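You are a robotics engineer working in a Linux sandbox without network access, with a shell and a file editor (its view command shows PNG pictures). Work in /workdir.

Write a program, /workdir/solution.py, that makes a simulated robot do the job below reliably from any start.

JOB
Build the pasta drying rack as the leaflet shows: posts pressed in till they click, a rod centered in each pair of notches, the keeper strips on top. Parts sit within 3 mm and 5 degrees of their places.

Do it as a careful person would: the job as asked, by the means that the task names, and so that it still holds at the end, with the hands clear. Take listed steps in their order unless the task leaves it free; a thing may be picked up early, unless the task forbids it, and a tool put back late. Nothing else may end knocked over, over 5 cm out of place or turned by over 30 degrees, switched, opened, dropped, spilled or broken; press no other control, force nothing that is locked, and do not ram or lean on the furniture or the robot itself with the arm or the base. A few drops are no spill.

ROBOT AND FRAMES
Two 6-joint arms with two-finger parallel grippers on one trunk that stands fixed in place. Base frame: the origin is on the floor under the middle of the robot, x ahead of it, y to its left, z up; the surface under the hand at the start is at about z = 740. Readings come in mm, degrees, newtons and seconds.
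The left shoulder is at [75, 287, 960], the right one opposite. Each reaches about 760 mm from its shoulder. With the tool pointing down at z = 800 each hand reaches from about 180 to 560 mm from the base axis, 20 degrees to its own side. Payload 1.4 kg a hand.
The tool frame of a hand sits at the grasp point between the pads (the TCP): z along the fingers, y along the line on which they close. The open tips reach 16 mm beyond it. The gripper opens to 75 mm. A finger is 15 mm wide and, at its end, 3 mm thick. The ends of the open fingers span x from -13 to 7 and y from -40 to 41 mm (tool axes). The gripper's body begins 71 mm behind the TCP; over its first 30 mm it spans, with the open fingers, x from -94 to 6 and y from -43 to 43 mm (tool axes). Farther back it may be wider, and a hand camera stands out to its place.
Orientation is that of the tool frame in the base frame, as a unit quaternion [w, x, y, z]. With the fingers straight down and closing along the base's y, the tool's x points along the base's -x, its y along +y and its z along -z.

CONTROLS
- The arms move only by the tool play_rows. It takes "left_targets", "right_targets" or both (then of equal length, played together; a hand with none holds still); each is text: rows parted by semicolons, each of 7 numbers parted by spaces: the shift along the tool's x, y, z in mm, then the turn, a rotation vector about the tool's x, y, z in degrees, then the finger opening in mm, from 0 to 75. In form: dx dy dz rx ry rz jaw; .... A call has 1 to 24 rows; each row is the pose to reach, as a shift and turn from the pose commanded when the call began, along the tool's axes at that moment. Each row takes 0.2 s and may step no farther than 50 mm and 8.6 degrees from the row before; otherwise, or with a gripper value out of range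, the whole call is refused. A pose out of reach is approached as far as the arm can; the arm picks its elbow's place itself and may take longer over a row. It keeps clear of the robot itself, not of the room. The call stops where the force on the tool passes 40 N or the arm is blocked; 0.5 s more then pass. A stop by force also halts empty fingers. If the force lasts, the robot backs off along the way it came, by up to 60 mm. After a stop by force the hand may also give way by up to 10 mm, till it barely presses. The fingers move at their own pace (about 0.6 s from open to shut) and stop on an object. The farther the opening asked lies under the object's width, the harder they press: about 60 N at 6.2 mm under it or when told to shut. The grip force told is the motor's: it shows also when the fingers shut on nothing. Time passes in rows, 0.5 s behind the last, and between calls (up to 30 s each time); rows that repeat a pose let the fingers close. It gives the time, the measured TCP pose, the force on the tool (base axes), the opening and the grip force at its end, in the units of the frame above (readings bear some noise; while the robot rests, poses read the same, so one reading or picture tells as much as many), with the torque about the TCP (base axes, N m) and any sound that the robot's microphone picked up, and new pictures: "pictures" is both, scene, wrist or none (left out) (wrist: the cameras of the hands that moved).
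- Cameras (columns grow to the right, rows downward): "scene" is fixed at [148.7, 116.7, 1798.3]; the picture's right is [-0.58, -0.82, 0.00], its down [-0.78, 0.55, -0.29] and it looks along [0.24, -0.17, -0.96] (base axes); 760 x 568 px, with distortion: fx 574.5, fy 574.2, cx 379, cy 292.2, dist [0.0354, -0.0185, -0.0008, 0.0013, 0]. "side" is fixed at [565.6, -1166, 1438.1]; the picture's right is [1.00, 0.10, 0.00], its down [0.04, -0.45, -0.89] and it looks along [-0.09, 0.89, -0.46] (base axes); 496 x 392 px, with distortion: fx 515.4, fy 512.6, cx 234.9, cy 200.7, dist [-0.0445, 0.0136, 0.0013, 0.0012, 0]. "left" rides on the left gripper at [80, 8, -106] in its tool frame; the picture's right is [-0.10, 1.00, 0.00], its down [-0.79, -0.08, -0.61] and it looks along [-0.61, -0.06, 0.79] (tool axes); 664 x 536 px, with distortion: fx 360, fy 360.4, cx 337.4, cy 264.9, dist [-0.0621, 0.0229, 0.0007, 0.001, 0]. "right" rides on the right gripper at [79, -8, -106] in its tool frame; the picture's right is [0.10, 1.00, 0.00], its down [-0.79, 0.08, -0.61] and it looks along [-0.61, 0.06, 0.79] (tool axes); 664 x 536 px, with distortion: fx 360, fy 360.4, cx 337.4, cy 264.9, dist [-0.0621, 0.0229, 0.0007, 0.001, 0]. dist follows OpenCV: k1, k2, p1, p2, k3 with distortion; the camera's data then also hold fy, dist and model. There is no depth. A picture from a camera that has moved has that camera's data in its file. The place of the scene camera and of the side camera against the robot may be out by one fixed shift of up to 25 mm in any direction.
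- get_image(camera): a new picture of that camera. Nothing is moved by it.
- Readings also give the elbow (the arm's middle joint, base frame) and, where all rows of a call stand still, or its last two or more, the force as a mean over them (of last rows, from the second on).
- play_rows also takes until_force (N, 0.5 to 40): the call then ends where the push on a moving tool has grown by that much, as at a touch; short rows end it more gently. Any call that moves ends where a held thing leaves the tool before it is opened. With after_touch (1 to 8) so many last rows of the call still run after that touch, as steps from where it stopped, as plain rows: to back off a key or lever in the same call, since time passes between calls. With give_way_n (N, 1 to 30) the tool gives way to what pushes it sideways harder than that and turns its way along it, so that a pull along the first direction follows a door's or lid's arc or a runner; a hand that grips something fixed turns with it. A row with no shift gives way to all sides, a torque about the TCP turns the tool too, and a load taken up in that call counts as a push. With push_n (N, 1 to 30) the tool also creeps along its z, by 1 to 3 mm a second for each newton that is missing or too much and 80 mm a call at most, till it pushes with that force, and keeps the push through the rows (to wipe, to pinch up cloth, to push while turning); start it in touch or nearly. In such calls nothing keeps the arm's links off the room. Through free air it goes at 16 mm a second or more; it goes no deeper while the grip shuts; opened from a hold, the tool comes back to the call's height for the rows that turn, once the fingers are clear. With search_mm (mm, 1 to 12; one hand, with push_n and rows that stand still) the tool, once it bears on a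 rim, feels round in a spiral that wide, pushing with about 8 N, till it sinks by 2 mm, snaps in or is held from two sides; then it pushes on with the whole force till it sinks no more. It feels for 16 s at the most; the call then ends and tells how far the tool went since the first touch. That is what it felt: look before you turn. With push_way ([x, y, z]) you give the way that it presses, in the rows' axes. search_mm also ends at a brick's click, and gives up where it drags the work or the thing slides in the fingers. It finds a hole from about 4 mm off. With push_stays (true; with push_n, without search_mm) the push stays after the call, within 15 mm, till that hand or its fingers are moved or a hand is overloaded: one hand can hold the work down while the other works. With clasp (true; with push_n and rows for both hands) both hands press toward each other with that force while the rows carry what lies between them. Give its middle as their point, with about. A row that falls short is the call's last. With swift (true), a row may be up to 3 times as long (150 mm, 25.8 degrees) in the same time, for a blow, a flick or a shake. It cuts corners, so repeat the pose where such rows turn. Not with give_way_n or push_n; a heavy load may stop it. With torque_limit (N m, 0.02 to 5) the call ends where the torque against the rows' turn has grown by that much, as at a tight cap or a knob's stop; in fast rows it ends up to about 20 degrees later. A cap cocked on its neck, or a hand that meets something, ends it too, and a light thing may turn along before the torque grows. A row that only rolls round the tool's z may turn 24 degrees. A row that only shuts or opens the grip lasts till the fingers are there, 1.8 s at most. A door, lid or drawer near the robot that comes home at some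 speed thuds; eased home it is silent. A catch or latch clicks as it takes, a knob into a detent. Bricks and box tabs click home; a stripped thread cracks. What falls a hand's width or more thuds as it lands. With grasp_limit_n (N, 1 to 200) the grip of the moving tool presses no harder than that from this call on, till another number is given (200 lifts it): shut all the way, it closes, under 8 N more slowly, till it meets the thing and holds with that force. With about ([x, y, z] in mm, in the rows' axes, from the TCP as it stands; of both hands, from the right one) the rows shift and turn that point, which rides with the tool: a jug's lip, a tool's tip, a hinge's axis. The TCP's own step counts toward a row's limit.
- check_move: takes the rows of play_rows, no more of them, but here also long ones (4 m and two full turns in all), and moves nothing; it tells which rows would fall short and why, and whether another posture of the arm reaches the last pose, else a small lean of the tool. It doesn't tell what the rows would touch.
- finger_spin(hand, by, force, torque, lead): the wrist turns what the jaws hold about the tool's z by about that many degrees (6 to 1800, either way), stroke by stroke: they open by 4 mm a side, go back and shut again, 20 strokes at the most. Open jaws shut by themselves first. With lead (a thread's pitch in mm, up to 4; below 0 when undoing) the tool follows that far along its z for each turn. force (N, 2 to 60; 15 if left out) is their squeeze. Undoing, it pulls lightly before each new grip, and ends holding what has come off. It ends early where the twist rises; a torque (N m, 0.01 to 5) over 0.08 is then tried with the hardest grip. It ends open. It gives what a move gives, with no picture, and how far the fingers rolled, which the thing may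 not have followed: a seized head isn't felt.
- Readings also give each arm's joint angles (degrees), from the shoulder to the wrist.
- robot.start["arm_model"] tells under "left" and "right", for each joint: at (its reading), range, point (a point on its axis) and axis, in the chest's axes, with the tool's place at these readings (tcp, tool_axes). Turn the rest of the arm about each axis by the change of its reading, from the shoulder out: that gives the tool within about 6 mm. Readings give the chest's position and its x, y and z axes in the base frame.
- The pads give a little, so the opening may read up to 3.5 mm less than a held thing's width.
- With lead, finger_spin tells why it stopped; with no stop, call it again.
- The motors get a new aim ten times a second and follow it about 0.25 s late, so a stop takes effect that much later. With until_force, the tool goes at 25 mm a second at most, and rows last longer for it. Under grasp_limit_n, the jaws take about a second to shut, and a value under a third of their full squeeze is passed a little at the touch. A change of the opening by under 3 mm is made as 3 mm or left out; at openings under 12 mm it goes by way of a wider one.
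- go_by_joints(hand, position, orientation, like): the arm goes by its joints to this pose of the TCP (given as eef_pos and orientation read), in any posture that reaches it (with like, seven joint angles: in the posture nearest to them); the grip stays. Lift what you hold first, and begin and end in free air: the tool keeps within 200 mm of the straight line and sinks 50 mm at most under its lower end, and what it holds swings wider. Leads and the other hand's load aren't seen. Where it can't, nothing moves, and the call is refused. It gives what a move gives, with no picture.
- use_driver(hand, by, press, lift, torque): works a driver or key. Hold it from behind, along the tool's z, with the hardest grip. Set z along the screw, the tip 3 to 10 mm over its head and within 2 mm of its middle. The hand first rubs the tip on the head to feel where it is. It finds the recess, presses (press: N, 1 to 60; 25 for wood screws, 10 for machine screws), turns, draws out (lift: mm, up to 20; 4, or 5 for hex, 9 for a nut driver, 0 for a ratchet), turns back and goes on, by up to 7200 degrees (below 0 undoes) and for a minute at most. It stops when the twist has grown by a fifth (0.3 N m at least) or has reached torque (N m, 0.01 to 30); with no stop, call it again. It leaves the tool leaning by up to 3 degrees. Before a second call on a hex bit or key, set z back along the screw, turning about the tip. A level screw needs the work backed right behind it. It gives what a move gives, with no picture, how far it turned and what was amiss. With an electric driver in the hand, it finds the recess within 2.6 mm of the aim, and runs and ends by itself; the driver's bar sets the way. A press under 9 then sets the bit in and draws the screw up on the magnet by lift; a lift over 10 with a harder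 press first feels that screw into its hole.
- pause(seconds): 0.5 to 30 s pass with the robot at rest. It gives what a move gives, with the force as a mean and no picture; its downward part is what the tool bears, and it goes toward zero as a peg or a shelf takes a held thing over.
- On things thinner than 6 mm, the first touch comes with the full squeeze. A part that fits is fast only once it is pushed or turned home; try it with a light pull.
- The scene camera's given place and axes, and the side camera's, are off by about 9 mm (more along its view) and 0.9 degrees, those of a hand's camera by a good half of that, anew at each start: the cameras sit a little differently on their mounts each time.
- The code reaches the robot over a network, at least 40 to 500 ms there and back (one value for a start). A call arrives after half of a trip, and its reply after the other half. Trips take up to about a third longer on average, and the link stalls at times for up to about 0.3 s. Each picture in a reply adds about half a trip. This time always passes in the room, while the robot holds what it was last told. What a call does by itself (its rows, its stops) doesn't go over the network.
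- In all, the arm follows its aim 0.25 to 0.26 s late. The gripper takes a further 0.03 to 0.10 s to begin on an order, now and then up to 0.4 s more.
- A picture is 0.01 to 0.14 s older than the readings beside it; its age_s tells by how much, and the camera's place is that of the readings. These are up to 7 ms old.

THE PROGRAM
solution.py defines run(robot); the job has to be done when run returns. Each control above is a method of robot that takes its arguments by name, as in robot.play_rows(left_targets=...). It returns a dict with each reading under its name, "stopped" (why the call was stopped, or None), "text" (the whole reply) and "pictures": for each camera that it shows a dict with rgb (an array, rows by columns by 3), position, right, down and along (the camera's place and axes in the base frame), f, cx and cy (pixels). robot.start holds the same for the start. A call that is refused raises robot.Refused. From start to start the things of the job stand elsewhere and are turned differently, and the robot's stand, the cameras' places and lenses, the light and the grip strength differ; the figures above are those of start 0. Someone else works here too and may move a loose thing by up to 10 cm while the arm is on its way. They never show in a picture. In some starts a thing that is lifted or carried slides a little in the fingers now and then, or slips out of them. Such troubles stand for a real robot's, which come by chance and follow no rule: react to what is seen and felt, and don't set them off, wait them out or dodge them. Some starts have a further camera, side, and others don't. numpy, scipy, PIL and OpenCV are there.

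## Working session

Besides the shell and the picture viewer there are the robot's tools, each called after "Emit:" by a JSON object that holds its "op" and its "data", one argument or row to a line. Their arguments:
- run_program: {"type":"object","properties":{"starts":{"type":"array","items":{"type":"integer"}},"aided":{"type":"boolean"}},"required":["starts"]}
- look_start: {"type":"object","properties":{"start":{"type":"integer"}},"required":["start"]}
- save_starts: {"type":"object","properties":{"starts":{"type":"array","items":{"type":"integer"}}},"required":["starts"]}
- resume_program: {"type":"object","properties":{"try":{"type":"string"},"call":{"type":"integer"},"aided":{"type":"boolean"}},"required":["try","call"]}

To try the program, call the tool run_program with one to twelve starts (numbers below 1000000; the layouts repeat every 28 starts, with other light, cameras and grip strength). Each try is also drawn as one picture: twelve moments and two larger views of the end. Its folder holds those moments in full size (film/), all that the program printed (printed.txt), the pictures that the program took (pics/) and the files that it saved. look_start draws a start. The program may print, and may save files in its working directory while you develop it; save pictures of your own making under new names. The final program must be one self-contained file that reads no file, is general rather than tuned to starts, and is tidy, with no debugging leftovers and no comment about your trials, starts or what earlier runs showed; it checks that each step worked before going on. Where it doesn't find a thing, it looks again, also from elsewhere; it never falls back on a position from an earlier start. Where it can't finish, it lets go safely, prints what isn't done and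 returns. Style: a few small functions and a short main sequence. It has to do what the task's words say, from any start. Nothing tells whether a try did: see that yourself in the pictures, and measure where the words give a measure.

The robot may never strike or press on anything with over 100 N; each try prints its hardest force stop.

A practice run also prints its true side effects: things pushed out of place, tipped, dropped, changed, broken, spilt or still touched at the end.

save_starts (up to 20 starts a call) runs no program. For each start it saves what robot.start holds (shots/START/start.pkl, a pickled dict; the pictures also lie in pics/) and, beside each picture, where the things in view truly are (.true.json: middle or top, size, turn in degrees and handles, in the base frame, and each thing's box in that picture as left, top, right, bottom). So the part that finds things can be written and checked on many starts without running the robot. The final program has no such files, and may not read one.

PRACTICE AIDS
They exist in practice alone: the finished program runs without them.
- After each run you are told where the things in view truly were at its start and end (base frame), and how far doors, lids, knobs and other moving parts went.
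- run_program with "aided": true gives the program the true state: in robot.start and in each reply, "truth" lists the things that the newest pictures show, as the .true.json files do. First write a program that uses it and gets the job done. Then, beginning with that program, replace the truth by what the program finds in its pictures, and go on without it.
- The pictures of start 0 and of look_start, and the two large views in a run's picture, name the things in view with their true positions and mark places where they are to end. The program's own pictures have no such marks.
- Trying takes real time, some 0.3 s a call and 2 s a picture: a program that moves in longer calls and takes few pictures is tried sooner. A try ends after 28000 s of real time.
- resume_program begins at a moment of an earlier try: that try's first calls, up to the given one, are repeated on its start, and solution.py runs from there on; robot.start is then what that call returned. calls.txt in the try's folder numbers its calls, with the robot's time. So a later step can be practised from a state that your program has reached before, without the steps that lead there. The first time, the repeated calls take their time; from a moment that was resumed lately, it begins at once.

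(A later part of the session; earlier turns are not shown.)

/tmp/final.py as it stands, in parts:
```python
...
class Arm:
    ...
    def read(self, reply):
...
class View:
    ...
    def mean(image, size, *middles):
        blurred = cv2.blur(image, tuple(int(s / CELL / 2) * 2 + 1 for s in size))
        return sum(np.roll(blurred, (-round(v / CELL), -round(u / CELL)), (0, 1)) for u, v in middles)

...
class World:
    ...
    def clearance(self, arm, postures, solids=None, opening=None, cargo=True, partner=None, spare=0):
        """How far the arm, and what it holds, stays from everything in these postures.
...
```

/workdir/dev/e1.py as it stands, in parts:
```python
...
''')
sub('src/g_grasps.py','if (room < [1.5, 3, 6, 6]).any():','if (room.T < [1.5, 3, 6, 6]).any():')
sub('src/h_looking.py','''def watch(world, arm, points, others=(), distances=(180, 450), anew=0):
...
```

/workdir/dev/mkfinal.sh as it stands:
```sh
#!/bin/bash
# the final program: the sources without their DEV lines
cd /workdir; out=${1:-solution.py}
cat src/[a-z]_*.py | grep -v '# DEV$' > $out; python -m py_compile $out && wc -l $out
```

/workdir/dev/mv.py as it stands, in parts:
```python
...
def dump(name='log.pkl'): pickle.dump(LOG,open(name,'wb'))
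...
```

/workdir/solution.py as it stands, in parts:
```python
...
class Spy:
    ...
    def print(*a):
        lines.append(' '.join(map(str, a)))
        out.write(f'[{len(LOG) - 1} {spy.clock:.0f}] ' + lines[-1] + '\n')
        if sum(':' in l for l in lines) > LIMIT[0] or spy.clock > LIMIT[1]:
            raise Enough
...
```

```bash
cd /workdir && diff -rq src src_028; dev/mkfinal.sh && dev/mkfinal.sh /tmp/final.py && python dev/lint.py solution.py; grep -n -i 'DEV\b\|pickle\|open(' solution.py; grep -n 'print(' solution.py; diff final_026.py solution.py | cut -c1-170; cat dev/fin.py | head -40
```

```text
1947 solution.py
1947 /tmp/final.py
long best_guess 34
long insert 36
unused def run
long fit 33
unused global _
wide 1328 133
[(670, '"""Where things look other than in each of the earlier pictures from above (1), soft shado'), (927, '"""The rods that lie in their cradle, and its pose; x runs along the rods."""')]
0 triple blanks; False
1869:            print(f'{step.__name__}: {trouble}')
1942:        print(trouble)
1947:    print('Not done: ' + ', '.join(undone) if undone else 'The rack is built.')
181a182,184
>     def bounds(self):
>         return self.solids[:, :3].min(0), self.solids[:, 3:6].max(0)
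> 
995c998
<         """How far the arm, and what it holds, stays from everything in these postures.
---
>         """How far the arm and what it holds stay, in each posture, from the things around, the robot's body and the other arm.
1002,1005d1004
<         clear = np.minimum(gaps(middles, self.solids([arm.held]) if solids is None else solids) - spare, gaps(middles, BODY))
<         clear = np.minimum((clear - radii)[:, 1:].min(1), (gaps(as_read, BODY) - sizes)[:, 1:].min(1) - 14)
<         wrist_ahead = link_poses(postures * [0, 1, 1, 1, 1, 1])[4, :, 0, 3]
<         clear = np.minimum(clear, wrist_ahead - 50)
1008,1012c1007,1012
<         for k, balls in enumerate(middles):
<             own = cdist(balls[hand], balls[limb]) - radii[hand, None] - radii[limb]
<             other = cdist(balls, others[:, :3]) - radii[:, None] - others[:, 3]
<             clear[k] = min(clear[k], own.min() - 10, other.min(initial=np.inf) - 25)
<         return clear
---
>         things = (gaps(middles, self.solids([arm.held]) if solids is None else solids) - radii)[:, 1:].min(1) - spare
>         body = [(gaps(middles, BODY) - radii)[:, 1:].min(1), (gaps(as_read, BODY) - sizes)[:, 1:].min(1) - 14,
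>                 link_poses(postures * [0, 1, 1, 1, 1, 1])[4, :, 0, 3] - 50,
>                 [(cdist(balls[hand], balls[limb]) - radii[hand, None] - radii[limb]).min() - 10 for balls in middles]]
>         other = [(cdist(balls, others[:, :3]) - radii[:, None] - others[:, 3]).min(initial=np.inf) - 25 for balls in middles]
>         return np.c_[things, np.min(body, 0), other]
1021c1021
<             need = np.minimum(18, (at_ends + (.6 + spare / 25) * cdist(way * STRIDE, ends * STRIDE)).min(1))
---
>             need = np.minimum(18, (at_ends + cdist(way * STRIDE, ends * STRIDE)[..., None] * [.6 + spare / 25, .6, .6]).min(1))
1079c1079
<                 for arm in commands:
---
>                 for arm in self.arms.values():      # a stop resets the commanded pose of the resting arm too
1259c1259
<             if (room < [1.5, 3, 6, 6]).any():
---
>             if (room.T < [1.5, 3, 6, 6]).any():
1310,1311c1310,1311
< def watch(world, arm, points, others=(), distances=(180, 450), anew=0):
<     """Bring the arm to where its camera sees the points, well clear of these postures of the other arm.
---
> def watch(world, arm, points, plan=None, distances=(180, 450), anew=0):
>     """Bring the arm to where its camera sees the points, well clear of what the other arm does by this plan.
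1316c1316,1318
<     busy = other.all_balls(others) if len(others) else other.all_balls()
---
>     busy = other.all_balls(plan and plan.postures)
>     if plan:
>         solids += [(shifted(0, 0, rise) @ plan.goal, *plan.part.shape.bounds(), False) for rise in (30, 70)]
1326c1328
<         if costs[k] + 12 * (1 - framed[k].mean()) < least and world.clearance(arm, postures[k], solids, 75, partner=busy)[0] > 30:
---
>         if costs[k] + 12 * (1 - framed[k].mean()) < least and world.clearance(arm, postures[k], solids, 75, partner=busy).min() > 30:
1332c1334
<         if world.clearance(arm, goal)[0] < 10:
---
>         if world.clearance(arm, goal).min() < 10:
1516a1519,1524
> def threaded(world, part):
>     """Whether it is a rail that is well down on two pins. Lifted from there, it may bind and take the rack along."""
>     misfits = [misfit(part, world.base.pose() @ seat) for seat in SEATS['rail']]
>     return part.kind == 'rail' and any(aside < 14 and height < PIN - 6 for aside, height in misfits)
> 
> 
1552c1560,1561
<     world.glide(arm, raised(arm.pose(), LIFT), 70)
---
>     if not threaded(world, part):
>         world.glide(arm, raised(arm.pose(), LIFT), 70)
1578a1588,1593
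> def push_home(world, arm):
>     """Bear down on a rail that sticks on its pins."""
>     goal = min(alike('rail', world.base.pose() @ SEATS['rail']), key=lambda T: norm(offset(T, arm.held.pose())))
>     world.follow({arm: [arm.posture(tool_for(arm, goal))] * 8}, [0, 3, 6, 9, 11, 11, 5, 0])
> 
> 
1589a1605,1609
>     def is_in():
>         T = world.base.pose() @ goal
>         centered = part.kind != 'rod' or abs(offset(T, part.pose())[0]) < 1.4 + attempt / 8
>         return centered and max(misfit(part, T)) < {'post': 5, 'rod': 3}.get(part.kind, 4)
> 
1591c1611,1612
<     world.travel(arm, arm.posture(tool_for(arm, place(entry + HOVER))))
---
>     if not threaded(world, part):
>         world.travel(arm, arm.posture(tool_for(arm, place(entry + HOVER))))
1596a1618,1619
>         if threaded(world, part):
>             return push_home(world, arm)
1603,1606c1626,1629
<         if off < 3 and lower(entry - 9, 25) and lower(-1.5, 35) and inspect(world, arm, .1):
<             if max(misfit(part, world.base.pose() @ goal)) < {'post': 5, 'rod': 1.6}.get(part.kind, 4):
<                 return
<         lower(entry + 18, 60)
---
>         if off < 3 and lower(entry - 9, 25) and lower(-1.5, 35) and inspect(world, arm, .1) and is_in():
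>             return
>         if not threaded(world, part):
>             lower(entry + 18, 60)
1614c1637
<     watch(world, eye, apply(world.base.pose() @ seat, FITS[part.kind].sights), plan.postures)
---
>     watch(world, eye, apply(world.base.pose() @ seat, FITS[part.kind].sights), plan)
1637c1660
<     watch(world, eye, apply(post.pose(), FITS['post'].sights), plan.postures)
---
>     watch(world, eye, apply(post.pose(), FITS['post'].sights), plan)
1823,1826c1846,1852
<     for arm in world.arms.values():
<         if arm.held and arm.width < EMPTY:
<             arm.held.lose()
<             arm.held.fallen, arm.held = True, None
---
>     for arm, part in [(arm, arm.held) for arm in world.arms.values() if arm.held]:
>         if arm.width < EMPTY:
>             part.lose()
>             part.fallen, arm.held = True, None
>         elif threaded(world, part):
>             part.put(part.pose(), [2, 2, 5, 1, 2, 1], world.base)
>             let_go(world, arm, part)
import pickle,sys,glob,numpy as np
np.set_printoptions(precision=1,suppress=True,linewidth=200)
for d in sorted(sum([glob.glob('/workdir/runs/%s*'%a) for a in sys.argv[1:]],[])):
    try: L=pickle.load(open(d+'/log.pkl','rb'))
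    except Exception as e: continue
    last={}
    for n,kw,r in L:
        if isinstance(r,dict):
            for t in r.get('truth',[]) or []: last[t.get('id',t['name'])]=t
    if not last: continue
    T=max((r['truth'] for n,kw,r in L[-14:] if isinstance(r,dict) and r.get('truth')),key=len,default=None)
    if not T: continue
    b=[t for t in T if 'base' in t['name']]
    if not b: continue
    b=b[0];a=np.radians(b['yaw']);R=np.array([[np.cos(a),np.sin(a)],[-np.sin(a),np.cos(a)]])
    P=np.array([R@(np.array(t['centre'][:2])-b['centre'][:2]) for t in T if 'rod' in t['name'] and t['centre'][2]>960])
    if len(P): print(d[-12:],b['centre'],b['yaw'],P[np.argsort(P[:,0]),1])
```

```bash
cd /workdir/dev && export PYTHONPATH=$PYTHONPATH:/workdir/dev OMP_NUM_THREADS=1 OPENBLAS_NUM_THREADS=1 && cat same.py | head -40 && (time timeout 280 python same.py 028_start162 2>&1 | tail -5)
```

```text
import replay,sys
class R(replay.Replay):
    bad=0
    def __getattr__(s,name):
        f=replay.Replay.__getattr__(s,name)
        def call(**kw):
            r=f(**kw)
            if str(kw)!=str(s.L[s.i][1]):
                s.bad+=1
                if s.bad==1: print('first difference at',s.i)
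            return r
        return call
r=R(sys.argv[1]);m=replay.module('/tmp/final.py')
try: m.run(r)
except replay.End: print('ended')
print(r.i,'of',len(r.L)-1,'calls;',r.bad,'differ')
The rack is built.
787 of 787 calls; 0 differ
real	4m15.841s
user	4m10.868s
sys	0m3.233s
```

View /workdir/runs/028_start164/film.png

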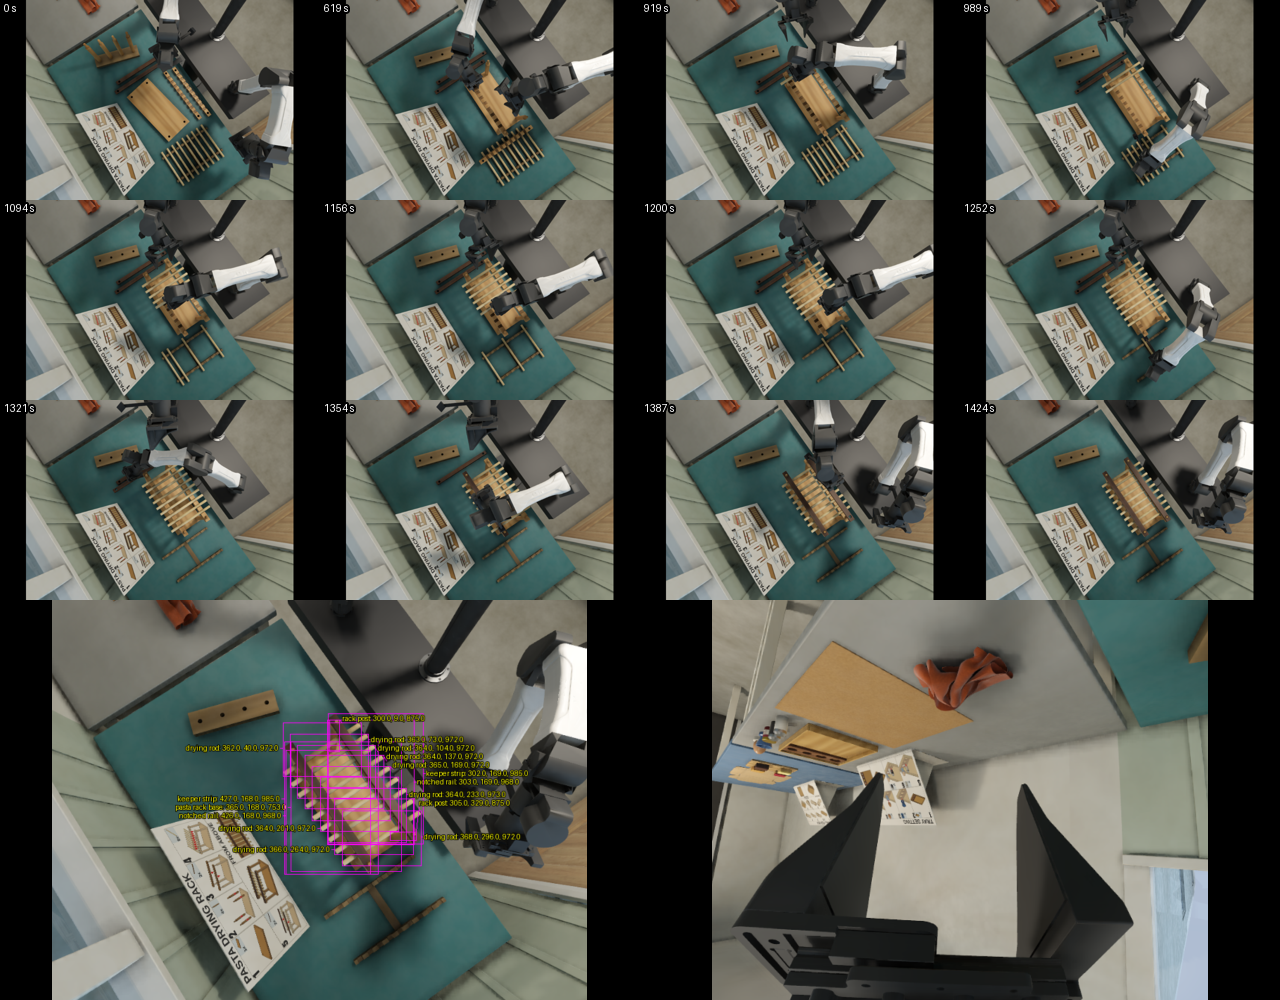

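```bash
cd /workdir && python - <<'E'
import ast
p='src/g_grasps.py'
import glob
a="""        if costs[k] + 12 * (1 - framed[k].mean()) < least and world.clearance(arm, postures[k], solids, 75, partner=busy).min() > 30:
"""
b="""        if (costs[k] + 12 * (1 - framed[k].mean()) < least
                and world.clearance(arm, postures[k], solids, 75, partner=busy).min() > 30):
"""
for p in glob.glob('src/*.py'):
    s=open(p).read()
    if a in s:
        open(p,'w').write(s.replace(a,b)); print('wrapped in',p)
E
dev/mkfinal.sh && python dev/lint.py solution.py && python - <<'E'
import ast
print('same syntax tree:', ast.dump(ast.parse(open('/workdir/solution.py').read()))==ast.dump(ast.parse(open('/tmp/final.py').read())))
E
cp solution.py final_029.py; cp -r src src_029; head -30 solution.py; tail -32 solution.py
```

```text
wrapped in src/h_looking.py
1948 solution.py
long best_guess 34
long insert 36
unused def run
long fit 33
unused global _
[(670, '"""Where things look other than in each of the earlier pictures from above (1), soft shado'), (927, '"""The rods that lie in their cradle, and its pose; x runs along the rods."""')]
0 triple blanks; False
same syntax tree: True
"""Builds the pasta drying rack: posts, rails, rods, keeper strips.

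One estimate holds the poses of all parts and the errors of both arms and all cameras. Every
picture refines it, by fitting the edges of the parts' models. One hand carries a part while the
other looks on. A step that fails raises Trouble; the robot then looks where things are and tries
again. The main sequence is at the end. Units: mm, degrees, newtons.
"""
import copy
import itertools
from collections import namedtuple

import cv2
import numpy as np
from numpy.linalg import LinAlgError, inv, norm
from scipy.spatial.distance import cdist
from scipy.spatial.transform import Rotation

X, Y, Z = np.eye(3)
RANDOM = np.random.default_rng(0)


class Trouble(Exception):
    """A step did not work out."""


# ---------------------------------------------------------------- geometry

def pose(at=(0, 0, 0), turn=(0, 0, 0)):
    T = np.eye(4)
    T[:3, :3], T[:3, 3] = Rotation.from_rotvec(np.array(turn, float), degrees=True).as_matrix(), at
        try:
            world.glide(arm, shifted(0, 0, -drops[(room.min(1) < 0).argmax()]) @ arm.pose(), 40)
        finally:
            part.put(part.pose(), 5)
            let_go(world, arm, part)
    rest(world)


def build(world):
    """The leaflet's steps in their order, as far as they work."""
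    for seat in SEATS['post'][:2]:
        if not persist(world, fill, 'post', seat):
            return
    for post in world.of_kind('post'):
        if post.seat is not None:
            persist(world, press, post, tries=1)
    persist(world, bring_base_near)
    all(complete(world, kind) for kind in SEATS)


def run(robot):
    world = World(robot)
    try:
        survey(world)
        build(world)
    except (Trouble, LinAlgError, robot.Refused) as trouble:
        print(trouble)
    persist(world, put_down, tries=3)
    persist(world, withdraw)
    undone = [f'{len(empty_seats(world, kind))} {kind}s to place' for kind in SEATS if empty_seats(world, kind)]
    undone += ['posts to press in'] * (not all(post.clicked for post in world.of_kind('post')))
    print('Not done: ' + ', '.join(undone) if undone else 'The rack is built.')
```

Emit:
{"op": "run_program", "data": {
  "starts": [172,173,174,175,176,177,178,179,180,181,182,183]
}}

```text
start 172: the program ran to its end; ended at 1384 s after 729 calls; force stops 0; side effects: none; picture: runs/029_start172/film.png
truly, at the start (base frame, mm): pasta rack base middle [483.0, 80.0, 753.0], turned -86.0 degrees; notched rail middle [342.0, 61.0, 751.0], turned -93.0 degrees; keeper strip middle [548.0, -179.0, 746.0], turned 0.0 degrees; notched rail middle [277.0, 62.0, 751.0], turned -92.0 degrees; keeper strip middle [438.0, -263.0, 746.0], turned -2.0 degrees; drying rod middle [324.0, 402.0, 758.0], turned -77.0 degrees; drying rod middle [359.0, 410.0, 758.0], turned -77.0 degrees; drying rod middle [393.0, 418.0, 758.0], turned -77.0 degrees; drying rod middle [427.0, 426.0, 758.0], turned -77.0 degrees; drying rod middle [458.0, 434.0, 758.0], turned -77.0 degrees; drying rod middle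 [495.0, 442.0, 758.0], turned -77.0 degrees; drying rod middle [529.0, 450.0, 758.0], turned -77.0 degrees; drying rod middle [561.0, 458.0, 758.0], turned -77.0 degrees; drying rod middle [597.0, 467.0, 758.0], turned -77.0 degrees; rack post middle [330.0, -339.0, 872.0], turned -95.0 degrees; rack post middle [400.0, -345.0, 872.0], turned -95.0 degrees
truly, at the end (base frame, mm): pasta rack base middle [354.0, 79.0, 753.0], turned -92.0 degrees; notched rail middle [416.0, 77.0, 968.0], turned -92.0 degrees; keeper strip middle [417.0, 77.0, 985.0], turned 88.0 degrees; notched rail middle [292.0, 81.0, 968.0], turned -92.0 degrees; keeper strip middle [292.0, 81.0, 985.0], turned 88.0 degrees; drying rod middle [351.0, -18.0, 972.0], turned 178.0 degrees; drying rod middle [351.0, -49.0, 972.0], turned 178.0 degrees; drying rod middle [352.0, 15.0, 972.0], turned 178.0 degrees; drying rod middle [353.0, 47.0, 972.0], turned 178.0 degrees; drying rod middle [355.0, 78.0, 973.0], turned 178.0 degrees; drying rod middle [355.0, 110.0, 972.0], turned 178.0 degrees; drying rod middle [356.0, 143.0, 972.0], turned 178.0 degrees; drying rod middle [358.0, 175.0, 973.0], turned 178.0 degrees; drying rod middle [359.0, 206.0, 973.0], turned 178.0 degrees; rack post middle [411.0, -83.0, 875.0], turned -62.0 degrees; rack post middle [287.0, -79.0, 875.0], turned -62.0 degrees
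The rack is built.

start 173: the program ran to its end; ended at 1404 s after 801 calls; force stops 0; side effects: none; picture: runs/029_start173/film.png
truly, at the start (base frame, mm): pasta rack base middle [463.0, -3.0, 753.0], turned -85.0 degrees; notched rail middle [291.0, 1.0, 751.0], turned -88.0 degrees; keeper strip middle [400.0, -227.0, 746.0], turned -1.0 degrees; notched rail middle [222.0, 45.0, 751.0], turned -91.0 degrees; keeper strip middle [403.0, -474.0, 746.0], turned -156.0 degrees; drying rod middle [251.0, 361.0, 758.0], turned -96.0 degrees; drying rod middle [285.0, 357.0, 758.0], turned -96.0 degrees; drying rod middle [320.0, 353.0, 758.0], turned -96.0 degrees; drying rod middle [355.0, 349.0, 758.0], turned -96.0 degrees; drying rod middle [387.0, 346.0, 758.0], turned -96.0 degrees; drying rod middle [425.0, 342.0, 758.0], turned -96.0 degrees; drying rod middle [459.0, 338.0, 758.0], turned -96.0 degrees; drying rod middle [492.0, 334.0, 758.0], turned -96.0 degrees; drying rod middle [529.0, 330.0, 758.0], turned -96.0 degrees; rack post middle [290.0, -315.0, 872.0], turned -92.0 degrees; rack post middle [360.0, -318.0, 872.0], turned -92.0 degrees
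truly, at the end (base frame, mm): pasta rack base middle [345.0, 8.0, 753.0], turned -90.0 degrees; notched rail middle [282.0, 8.0, 968.0], turned -90.0 degrees; keeper strip middle [283.0, 8.0, 985.0], turned 90.0 degrees; notched rail middle [406.0, 8.0, 968.0], turned -90.0 degrees; keeper strip middle [407.0, 8.0, 985.0], turned -90.0 degrees; drying rod middle [345.0, 136.0, 972.0], turned -180.0 degrees; drying rod middle [345.0, 72.0, 972.0], turned -180.0 degrees; drying rod middle [346.0, -56.0, 972.0], turned -180.0 degrees; drying rod middle [346.0, -120.0, 972.0], turned -180.0 degrees; drying rod middle [345.0, -88.0, 972.0], turned -180.0 degrees; drying rod middle [345.0, -24.0, 972.0], turned -180.0 degrees; drying rod middle [344.0, 8.0, 972.0], turned -180.0 degrees; drying rod middle [344.0, 41.0, 972.0], turned -180.0 degrees; drying rod middle [343.0, 105.0, 972.0], turned -180.0 degrees; rack post middle [408.0, -152.0, 875.0], turned -64.0 degrees; rack post middle [282.0, 167.0, 875.0], turned -35.0 degrees
The rack is built.

start 174: the program ran to its end; ended at 1413 s after 778 calls; force stops 0; side effects: none; picture: runs/029_start174/film.png
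truly, at the start (base frame, mm): pasta rack base middle [433.0, 82.0, 753.0], turned -93.0 degrees; notched rail middle [289.0, 107.0, 751.0], turned -92.0 degrees; keeper strip middle [385.0, -150.0, 746.0], turned 2.0 degrees; notched rail middle [231.0, 82.0, 751.0], turned -94.0 degrees; keeper strip middle [476.0, -201.0, 746.0], turned 2.0 degrees; drying rod middle [291.0, 416.0, 758.0], turned -82.0 degrees; drying rod middle [325.0, 421.0, 758.0], turned -82.0 degrees; drying rod middle [360.0, 426.0, 758.0], turned -82.0 degrees; drying rod middle [395.0, 431.0, 758.0], turned -82.0 degrees; drying rod middle [427.0, 435.0, 758.0], turned -82.0 degrees; drying rod middle [464.0, 441.0, 758.0], turned -82.0 degrees; drying rod middle [499.0, 446.0, 758.0], turned -82.0 degrees; drying rod middle [531.0, 451.0, 758.0], turned -82.0 degrees; drying rod middle [568.0, 456.0, 758.0], turned -82.0 degrees; rack post middle [341.0, -339.0, 872.0], turned -98.0 degrees; rack post middle [410.0, -349.0, 872.0], turned -98.0 degrees
truly, at the end (base frame, mm): pasta rack base middle [347.0, 92.0, 753.0], turned -88.0 degrees; notched rail middle [408.0, 93.0, 968.0], turned -88.0 degrees; keeper strip middle [285.0, 90.0, 985.0], turned 92.0 degrees; notched rail middle [284.0, 89.0, 968.0], turned -88.0 degrees; keeper strip middle [408.0, 95.0, 985.0], turned 92.0 degrees; drying rod middle [346.0, 91.0, 972.0], turned -178.0 degrees; drying rod middle [350.0, -4.0, 972.0], turned -178.0 degrees; drying rod middle [351.0, -36.0, 972.0], turned -178.0 degrees; drying rod middle [350.0, 28.0, 972.0], turned -178.0 degrees; drying rod middle [347.0, 59.0, 972.0], turned -178.0 degrees; drying rod middle [345.0, 123.0, 972.0], turned -178.0 degrees; drying rod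 middle [344.0, 156.0, 972.0], turned -178.0 degrees; drying rod middle [343.0, 188.0, 972.0], turned -178.0 degrees; drying rod middle [341.0, 219.0, 972.0], turned -178.0 degrees; rack post middle [414.0, -66.0, 875.0], turned -58.0 degrees; rack post middle [290.0, -70.0, 875.0], turned -50.0 degrees
bring_base_near: a move ended early: stopped in row 7 (right hand): the held thing left the tool; the commanded pose is now the measured one
fill: a move ended early: stopped in row 7 (right hand): the held thing left the tool; the commanded pose is now the measured one
The rack is built.

start 175: the program ran to its end; ended at 1253 s after 761 calls; force stops 0; side effects: none; picture: runs/029_start175/film.png
truly, at the start (base frame, mm): pasta rack base middle [506.0, 119.0, 753.0], turned 107.0 degrees; notched rail middle [338.0, 90.0, 751.0], turned -88.0 degrees; keeper strip middle [463.0, -125.0, 746.0], turned 0.0 degrees; notched rail middle [289.0, 130.0, 751.0], turned -90.0 degrees; keeper strip middle [463.0, -186.0, 746.0], turned -4.0 degrees; drying rod middle [289.0, 479.0, 758.0], turned -93.0 degrees; drying rod middle [324.0, 477.0, 758.0], turned -93.0 degrees; drying rod middle [359.0, 475.0, 758.0], turned -93.0 degrees; drying rod middle [394.0, 473.0, 758.0], turned -93.0 degrees; drying rod middle [426.0, 471.0, 758.0], turned -93.0 degrees; drying rod middle [464.0, 469.0, 758.0], turned -93.0 degrees; drying rod middle [499.0, 467.0, 758.0], turned -93.0 degrees; drying rod middle [531.0, 465.0, 758.0], turned -93.0 degrees; drying rod middle [568.0, 462.0, 758.0], turned -93.0 degrees; rack post middle [387.0, -292.0, 872.0], turned -99.0 degrees; rack post middle [456.0, -303.0, 872.0], turned -99.0 degrees
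truly, at the end (base frame, mm): pasta rack base middle [345.0, 119.0, 753.0], turned 92.0 degrees; notched rail middle [406.0, 121.0, 968.0], turned -88.0 degrees; keeper strip middle [283.0, 117.0, 985.0], turned 92.0 degrees; notched rail middle [282.0, 117.0, 968.0], turned -88.0 degrees; keeper strip middle [406.0, 120.0, 985.0], turned 92.0 degrees; drying rod middle [345.0, 151.0, 973.0], turned -178.0 degrees; drying rod middle [346.0, 87.0, 972.0], turned -178.0 degrees; drying rod middle [348.0, -9.0, 972.0], turned -178.0 degrees; drying rod middle [348.0, 23.0, 972.0], turned -178.0 degrees; drying rod middle [348.0, 55.0, 973.0], turned -178.0 degrees; drying rod middle [345.0, 119.0, 973.0], turned -178.0 degrees; drying rod middle [343.0, 183.0, 972.0], turned -178.0 degrees; drying rod middle [343.0, 215.0, 972.0], turned -179.0 degrees; drying rod middle [342.0, 247.0, 972.0], turned -178.0 degrees; rack post middle [411.0, -40.0, 875.0], turned -58.0 degrees; rack post middle [288.0, -43.0, 875.0], turned -87.0 degrees
The rack is built.

start 176: the program ran to its end; ended at 1270 s after 726 calls; force stops 0; side effects: none; picture: runs/029_start176/film.png
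truly, at the start (base frame, mm): pasta rack base middle [457.0, 60.0, 753.0], turned 80.0 degrees; notched rail middle [295.0, 53.0, 751.0], turned -87.0 degrees; keeper strip middle [424.0, -184.0, 746.0], turned 3.0 degrees; notched rail middle [236.0, 57.0, 751.0], turned -88.0 degrees; keeper strip middle [405.0, -237.0, 746.0], turned -1.0 degrees; drying rod middle [244.0, 370.0, 758.0], turned -84.0 degrees; drying rod middle [278.0, 374.0, 758.0], turned -84.0 degrees; drying rod middle [313.0, 377.0, 758.0], turned -84.0 degrees; drying rod middle [348.0, 381.0, 758.0], turned -84.0 degrees; drying rod middle [380.0, 384.0, 758.0], turned -84.0 degrees; drying rod middle [418.0, 388.0, 758.0], turned -84.0 degrees; drying rod middle [452.0, 392.0, 758.0], turned -84.0 degrees; drying rod middle [485.0, 395.0, 758.0], turned -84.0 degrees; drying rod middle [522.0, 399.0, 758.0], turned -84.0 degrees; rack post middle [365.0, -313.0, 872.0], turned -110.0 degrees; rack post middle [431.0, -337.0, 872.0], turned -110.0 degrees
truly, at the end (base frame, mm): pasta rack base middle [347.0, 60.0, 753.0], turned 91.0 degrees; notched rail middle [408.0, 60.0, 968.0], turned -89.0 degrees; keeper strip middle [409.0, 60.0, 985.0], turned 91.0 degrees; notched rail middle [284.0, 58.0, 968.0], turned -89.0 degrees; keeper strip middle [285.0, 58.0, 985.0], turned 91.0 degrees; drying rod middle [345.0, 187.0, 972.0], turned -180.0 degrees; drying rod middle [345.0, 155.0, 972.0], turned -179.0 degrees; drying rod middle [346.0, 27.0, 972.0], turned -179.0 degrees; drying rod middle [350.0, -69.0, 972.0], turned -179.0 degrees; drying rod middle [349.0, -36.0, 972.0], turned -179.0 degrees; drying rod middle [347.0, -5.0, 972.0], turned -179.0 degrees; drying rod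 middle [346.0, 59.0, 972.0], turned -179.0 degrees; drying rod middle [346.0, 91.0, 973.0], turned -179.0 degrees; drying rod middle [346.0, 123.0, 972.0], turned -179.0 degrees; rack post middle [410.0, -100.0, 875.0], turned -80.0 degrees; rack post middle [286.0, -101.0, 875.0], turned -61.0 degrees
The rack is built.

start 177: the program ran to its end; ended at 1526 s after 744 calls; force stops 0; side effects: none; picture: runs/029_start177/film.png
truly, at the start (base frame, mm): pasta rack base middle [434.0, 105.0, 753.0], turned -99.0 degrees; notched rail middle [292.0, 150.0, 751.0], turned -90.0 degrees; keeper strip middle [432.0, -132.0, 746.0], turned 0.0 degrees; notched rail middle [233.0, 159.0, 751.0], turned -96.0 degrees; keeper strip middle [408.0, -170.0, 746.0], turned 0.0 degrees; drying rod middle [287.0, 475.0, 758.0], turned -96.0 degrees; drying rod middle [322.0, 471.0, 758.0], turned -96.0 degrees; drying rod middle [357.0, 467.0, 758.0], turned -96.0 degrees; drying rod middle [392.0, 463.0, 758.0], turned -96.0 degrees; drying rod middle [424.0, 460.0, 758.0], turned -96.0 degrees; drying rod middle [461.0, 456.0, 758.0], turned -96.0 degrees; drying rod middle [496.0, 452.0, 758.0], turned -96.0 degrees; drying rod middle [528.0, 448.0, 758.0], turned -96.0 degrees; drying rod middle [565.0, 444.0, 758.0], turned -96.0 degrees; rack post middle [424.0, -332.0, 872.0], turned -71.0 degrees; rack post middle [490.0, -308.0, 872.0], turned -71.0 degrees
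truly, at the end (base frame, mm): pasta rack base middle [357.0, 115.0, 753.0], turned -88.0 degrees; notched rail middle [295.0, 113.0, 968.0], turned -88.0 degrees; keeper strip middle [295.0, 112.0, 985.0], turned 92.0 degrees; notched rail middle [419.0, 117.0, 968.0], turned -88.0 degrees; keeper strip middle [419.0, 117.0, 985.0], turned -88.0 degrees; drying rod middle [351.0, 242.0, 972.0], turned -178.0 degrees; drying rod middle [356.0, 146.0, 972.0], turned -178.0 degrees; drying rod middle [359.0, 51.0, 972.0], turned -178.0 degrees; drying rod middle [361.0, -13.0, 972.0], turned -178.0 degrees; drying rod middle [361.0, 19.0, 972.0], turned -178.0 degrees; drying rod middle [358.0, 82.0, 972.0], turned -178.0 degrees; drying rod middle [358.0, 114.0, 973.0], turned -178.0 degrees; drying rod middle [355.0, 178.0, 972.0], turned -178.0 degrees; drying rod middle [353.0, 210.0, 972.0], turned -178.0 degrees; rack post middle [425.0, -43.0, 875.0], turned -36.0 degrees; rack post middle [301.0, -47.0, 875.0], turned -20.0 degrees
The rack is built.

start 178: the program ran to its end; ended at 1301 s after 759 calls; force stops 0; side effects: none; picture: runs/029_start178/film.png
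truly, at the start (base frame, mm): pasta rack base middle [454.0, 179.0, 753.0], turned -85.0 degrees; notched rail middle [315.0, 186.0, 751.0], turned -93.0 degrees; keeper strip middle [415.0, -71.0, 746.0], turned -7.0 degrees; notched rail middle [263.0, 214.0, 751.0], turned -91.0 degrees; keeper strip middle [415.0, -140.0, 746.0], turned -3.0 degrees; drying rod middle [234.0, 527.0, 758.0], turned -89.0 degrees; drying rod middle [269.0, 527.0, 758.0], turned -89.0 degrees; drying rod middle [304.0, 528.0, 758.0], turned -89.0 degrees; drying rod middle [339.0, 529.0, 758.0], turned -89.0 degrees; drying rod middle [371.0, 529.0, 758.0], turned -89.0 degrees; drying rod middle [409.0, 530.0, 758.0], turned -89.0 degrees; drying rod middle [444.0, 531.0, 758.0], turned -89.0 degrees; drying rod middle [476.0, 531.0, 758.0], turned -89.0 degrees; drying rod middle [514.0, 532.0, 758.0], turned -89.0 degrees; rack post middle [325.0, -265.0, 872.0], turned -86.0 degrees; rack post middle [395.0, -260.0, 872.0], turned -86.0 degrees
truly, at the end (base frame, mm): pasta rack base middle [349.0, 188.0, 753.0], turned -90.0 degrees; notched rail middle [287.0, 187.0, 968.0], turned -90.0 degrees; keeper strip middle [411.0, 187.0, 985.0], turned -90.0 degrees; notched rail middle [410.0, 187.0, 968.0], turned -90.0 degrees; keeper strip middle [287.0, 188.0, 985.0], turned 90.0 degrees; drying rod middle [347.0, 315.0, 973.0], turned -180.0 degrees; drying rod middle [348.0, 283.0, 972.0], turned -180.0 degrees; drying rod middle [348.0, 219.0, 973.0], turned -180.0 degrees; drying rod middle [349.0, 59.0, 972.0], turned -180.0 degrees; drying rod middle [348.0, 91.0, 972.0], turned -180.0 degrees; drying rod middle [349.0, 124.0, 972.0], turned -180.0 degrees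; drying rod middle [347.0, 155.0, 972.0], turned -180.0 degrees; drying rod middle [349.0, 187.0, 973.0], turned -180.0 degrees; drying rod middle [348.0, 252.0, 972.0], turned -180.0 degrees; rack post middle [286.0, 348.0, 875.0], turned -46.0 degrees; rack post middle [410.0, 348.0, 875.0], turned 9.0 degrees
The rack is built.

start 179: the program ran to its end; ended at 1231 s after 742 calls; force stops 0; side effects: none; picture: runs/029_start179/film.png
truly, at the start (base frame, mm): pasta rack base middle [505.0, 104.0, 753.0], turned -91.0 degrees; notched rail middle [371.0, 99.0, 751.0], turned -93.0 degrees; keeper strip middle [470.0, -114.0, 746.0], turned 0.0 degrees; notched rail middle [291.0, 205.0, 751.0], turned -85.0 degrees; keeper strip middle [483.0, -200.0, 746.0], turned 175.0 degrees; drying rod middle [411.0, 477.0, 758.0], turned -90.0 degrees; drying rod middle [446.0, 477.0, 758.0], turned -90.0 degrees; drying rod middle [481.0, 477.0, 758.0], turned -90.0 degrees; drying rod middle [516.0, 477.0, 758.0], turned -90.0 degrees; drying rod middle [549.0, 477.0, 758.0], turned -90.0 degrees; drying rod middle [586.0, 477.0, 758.0], turned -90.0 degrees; drying rod middle [621.0, 477.0, 758.0], turned -90.0 degrees; drying rod middle [654.0, 476.0, 758.0], turned -90.0 degrees; drying rod middle [691.0, 476.0, 758.0], turned -90.0 degrees; rack post middle [344.0, -302.0, 872.0], turned -86.0 degrees; rack post middle [414.0, -297.0, 872.0], turned -86.0 degrees
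truly, at the end (base frame, mm): pasta rack base middle [358.0, 124.0, 753.0], turned -92.0 degrees; notched rail middle [295.0, 126.0, 968.0], turned -92.0 degrees; keeper strip middle [295.0, 125.0, 985.0], turned 88.0 degrees; notched rail middle [419.0, 122.0, 968.0], turned -92.0 degrees; keeper strip middle [420.0, 122.0, 985.0], turned -92.0 degrees; drying rod middle [355.0, -5.0, 972.0], turned 178.0 degrees; drying rod middle [355.0, 27.0, 973.0], turned 178.0 degrees; drying rod middle [355.0, 60.0, 972.0], turned 178.0 degrees; drying rod middle [356.0, 91.0, 972.0], turned 178.0 degrees; drying rod middle [357.0, 123.0, 972.0], turned 178.0 degrees; drying rod middle [357.0, 155.0, 973.0], turned 178.0 degrees; drying rod middle [358.0, 187.0, 972.0], turned 178.0 degrees; drying rod middle [359.0, 220.0, 972.0], turned 178.0 degrees; drying rod middle [360.0, 252.0, 972.0], turned 179.0 degrees; rack post middle [300.0, 285.0, 875.0], turned 10.0 degrees; rack post middle [416.0, -38.0, 875.0], turned -51.0 degrees
The rack is built.

start 180: the program ran to its end; ended at 1261 s after 774 calls; force stops 0; side effects: none; picture: runs/029_start180/film.png
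truly, at the start (base frame, mm): pasta rack base middle [471.0, -25.0, 753.0], turned -87.0 degrees; notched rail middle [334.0, -65.0, 751.0], turned -91.0 degrees; keeper strip middle [565.0, -274.0, 746.0], turned 1.0 degrees; notched rail middle [278.0, -60.0, 751.0], turned -92.0 degrees; keeper strip middle [455.0, -347.0, 746.0], turned 0.0 degrees; drying rod middle [300.0, 276.0, 758.0], turned -81.0 degrees; drying rod middle [335.0, 282.0, 758.0], turned -81.0 degrees; drying rod middle [369.0, 287.0, 758.0], turned -81.0 degrees; drying rod middle [404.0, 293.0, 758.0], turned -81.0 degrees; drying rod middle [436.0, 298.0, 758.0], turned -81.0 degrees; drying rod middle [473.0, 304.0, 758.0], turned -81.0 degrees; drying rod middle [507.0, 310.0, 758.0], turned -81.0 degrees; drying rod middle [539.0, 316.0, 758.0], turned -81.0 degrees; drying rod middle [576.0, 322.0, 758.0], turned -81.0 degrees; rack post middle [361.0, -417.0, 872.0], turned -104.0 degrees; rack post middle [429.0, -433.0, 872.0], turned -104.0 degrees
truly, at the end (base frame, mm): pasta rack base middle [350.0, -35.0, 753.0], turned -87.0 degrees; notched rail middle [288.0, -38.0, 968.0], turned -87.0 degrees; keeper strip middle [412.0, -31.0, 985.0], turned 93.0 degrees; notched rail middle [413.0, -31.0, 968.0], turned -87.0 degrees; keeper strip middle [289.0, -38.0, 985.0], turned 93.0 degrees; drying rod middle [349.0, -2.0, 972.0], turned 3.0 degrees; drying rod middle [354.0, -99.0, 972.0], turned 3.0 degrees; drying rod middle [357.0, -162.0, 972.0], turned 3.0 degrees; drying rod middle [355.0, -131.0, 973.0], turned 3.0 degrees; drying rod middle [351.0, -67.0, 972.0], turned 3.0 degrees; drying rod middle [349.0, -35.0, 973.0], turned 3.0 degrees; drying rod middle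 [347.0, 29.0, 973.0], turned 3.0 degrees; drying rod middle [346.0, 61.0, 973.0], turned 3.0 degrees; drying rod middle [342.0, 93.0, 972.0], turned 3.0 degrees; rack post middle [298.0, -198.0, 875.0], turned -65.0 degrees; rack post middle [280.0, 122.0, 875.0], turned -26.0 degrees
The rack is built.

start 181: the program ran to its end; ended at 1602 s after 759 calls; force stops 0; side effects: none; picture: runs/029_start181/film.png
truly, at the start (base frame, mm): pasta rack base middle [376.0, 157.0, 753.0], turned -93.0 degrees; notched rail middle [246.0, 160.0, 751.0], turned -90.0 degrees; keeper strip middle [406.0, -77.0, 746.0], turned -4.0 degrees; notched rail middle [173.0, 183.0, 751.0], turned 89.0 degrees; keeper strip middle [415.0, -134.0, 746.0], turned 2.0 degrees; drying rod middle [225.0, 531.0, 758.0], turned -101.0 degrees; drying rod middle [260.0, 524.0, 758.0], turned -101.0 degrees; drying rod middle [294.0, 518.0, 758.0], turned -101.0 degrees; drying rod middle [328.0, 511.0, 758.0], turned -101.0 degrees; drying rod middle [360.0, 504.0, 758.0], turned -101.0 degrees; drying rod middle [397.0, 497.0, 758.0], turned -101.0 degrees; drying rod middle [431.0, 490.0, 758.0], turned -101.0 degrees; drying rod middle [463.0, 484.0, 758.0], turned -101.0 degrees; drying rod middle [500.0, 477.0, 758.0], turned -101.0 degrees; rack post middle [325.0, -257.0, 872.0], turned -83.0 degrees; rack post middle [394.0, -249.0, 872.0], turned -83.0 degrees
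truly, at the end (base frame, mm): pasta rack base middle [354.0, 164.0, 753.0], turned -88.0 degrees; notched rail middle [416.0, 166.0, 968.0], turned -88.0 degrees; keeper strip middle [416.0, 166.0, 985.0], turned -88.0 degrees; notched rail middle [292.0, 162.0, 968.0], turned 92.0 degrees; keeper strip middle [292.0, 163.0, 985.0], turned 92.0 degrees; drying rod middle [351.0, 292.0, 973.0], turned -178.0 degrees; drying rod middle [353.0, 228.0, 972.0], turned -178.0 degrees; drying rod middle [355.0, 132.0, 972.0], turned -178.0 degrees; drying rod middle [357.0, 36.0, 972.0], turned -178.0 degrees; drying rod middle [357.0, 68.0, 972.0], turned -178.0 degrees; drying rod middle [356.0, 100.0, 973.0], turned -178.0 degrees; drying rod middle [354.0, 164.0, 973.0], turned -178.0 degrees; drying rod middle [351.0, 260.0, 972.0], turned -178.0 degrees; drying rod middle [353.0, 196.0, 973.0], turned -178.0 degrees; rack post middle [287.0, 322.0, 875.0], turned 19.0 degrees; rack post middle [411.0, 326.0, 875.0], turned -42.0 degrees
The rack is built.

start 182: the program ran to its end; ended at 1317 s after 743 calls; force stops 0; side effects: none; picture: runs/029_start182/film.png
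truly, at the start (base frame, mm): pasta rack base middle [463.0, 167.0, 753.0], turned -83.0 degrees; notched rail middle [299.0, 149.0, 751.0], turned -92.0 degrees; keeper strip middle [436.0, -79.0, 746.0], turned 7.0 degrees; notched rail middle [240.0, 186.0, 751.0], turned -87.0 degrees; keeper strip middle [219.0, -193.0, 746.0], turned -87.0 degrees; drying rod middle [288.0, 494.0, 758.0], turned -88.0 degrees; drying rod middle [323.0, 496.0, 758.0], turned -88.0 degrees; drying rod middle [358.0, 497.0, 758.0], turned -88.0 degrees; drying rod middle [393.0, 498.0, 758.0], turned -88.0 degrees; drying rod middle [425.0, 500.0, 758.0], turned -88.0 degrees; drying rod middle [463.0, 501.0, 758.0], turned -88.0 degrees; drying rod middle [498.0, 503.0, 758.0], turned -88.0 degrees; drying rod middle [530.0, 504.0, 758.0], turned -88.0 degrees; drying rod middle [568.0, 506.0, 758.0], turned -88.0 degrees; rack post middle [361.0, -225.0, 872.0], turned -77.0 degrees; rack post middle [429.0, -209.0, 872.0], turned -77.0 degrees
truly, at the end (base frame, mm): pasta rack base middle [353.0, 166.0, 753.0], turned -88.0 degrees; notched rail middle [291.0, 164.0, 968.0], turned -88.0 degrees; keeper strip middle [415.0, 168.0, 985.0], turned -88.0 degrees; notched rail middle [415.0, 168.0, 968.0], turned -88.0 degrees; keeper strip middle [292.0, 164.0, 985.0], turned -88.0 degrees; drying rod middle [350.0, 230.0, 972.0], turned -178.0 degrees; drying rod middle [357.0, 70.0, 972.0], turned -178.0 degrees; drying rod middle [357.0, 38.0, 972.0], turned -178.0 degrees; drying rod middle [352.0, 198.0, 972.0], turned -178.0 degrees; drying rod middle [354.0, 134.0, 972.0], turned -178.0 degrees; drying rod middle [356.0, 102.0, 973.0], turned -178.0 degrees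; drying rod middle [354.0, 166.0, 972.0], turned -178.0 degrees; drying rod middle [350.0, 263.0, 972.0], turned -178.0 degrees; drying rod middle [350.0, 294.0, 973.0], turned -178.0 degrees; rack post middle [286.0, 324.0, 875.0], turned 13.0 degrees; rack post middle [297.0, 4.0, 875.0], turned -61.0 degrees
The rack is built.

start 183: the program ran to its end; ended at 1352 s after 764 calls; force stops 0; side effects: none; picture: runs/029_start183/film.png
truly, at the start (base frame, mm): pasta rack base middle [449.0, 25.0, 753.0], turned -97.0 degrees; notched rail middle [289.0, 6.0, 751.0], turned -87.0 degrees; keeper strip middle [388.0, -206.0, 746.0], turned 1.0 degrees; notched rail middle [227.0, 28.0, 751.0], turned -93.0 degrees; keeper strip middle [404.0, -259.0, 746.0], turned 1.0 degrees; drying rod middle [281.0, 369.0, 758.0], turned -93.0 degrees; drying rod middle [316.0, 367.0, 758.0], turned -93.0 degrees; drying rod middle [351.0, 365.0, 758.0], turned -93.0 degrees; drying rod middle [386.0, 363.0, 758.0], turned -93.0 degrees; drying rod middle [418.0, 361.0, 758.0], turned -93.0 degrees; drying rod middle [456.0, 359.0, 758.0], turned -93.0 degrees; drying rod middle [491.0, 357.0, 758.0], turned -93.0 degrees; drying rod middle [523.0, 356.0, 758.0], turned -93.0 degrees; drying rod middle [561.0, 353.0, 758.0], turned -93.0 degrees; rack post middle [375.0, -387.0, 872.0], turned -87.0 degrees; rack post middle [445.0, -383.0, 872.0], turned -87.0 degrees
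truly, at the end (base frame, mm): pasta rack base middle [362.0, 35.0, 753.0], turned -92.0 degrees; notched rail middle [300.0, 37.0, 968.0], turned -92.0 degrees; keeper strip middle [424.0, 33.0, 985.0], turned 88.0 degrees; notched rail middle [424.0, 32.0, 968.0], turned -92.0 degrees; keeper strip middle [299.0, 37.0, 985.0], turned 88.0 degrees; drying rod middle [366.0, 163.0, 972.0], turned 178.0 degrees; drying rod middle [364.0, 131.0, 972.0], turned 178.0 degrees; drying rod middle [357.0, -61.0, 972.0], turned 177.0 degrees; drying rod middle [357.0, -93.0, 972.0], turned 178.0 degrees; drying rod middle [359.0, -29.0, 972.0], turned 178.0 degrees; drying rod middle [361.0, 3.0, 972.0], turned 178.0 degrees; drying rod middle [361.0, 35.0, 972.0], turned 177.0 degrees; drying rod middle [362.0, 66.0, 972.0], turned 178.0 degrees; drying rod middle [364.0, 98.0, 972.0], turned 178.0 degrees; rack post middle [418.0, -128.0, 875.0], turned -43.0 degrees; rack post middle [294.0, -123.0, 875.0], turned -33.0 degrees
The rack is built.
```

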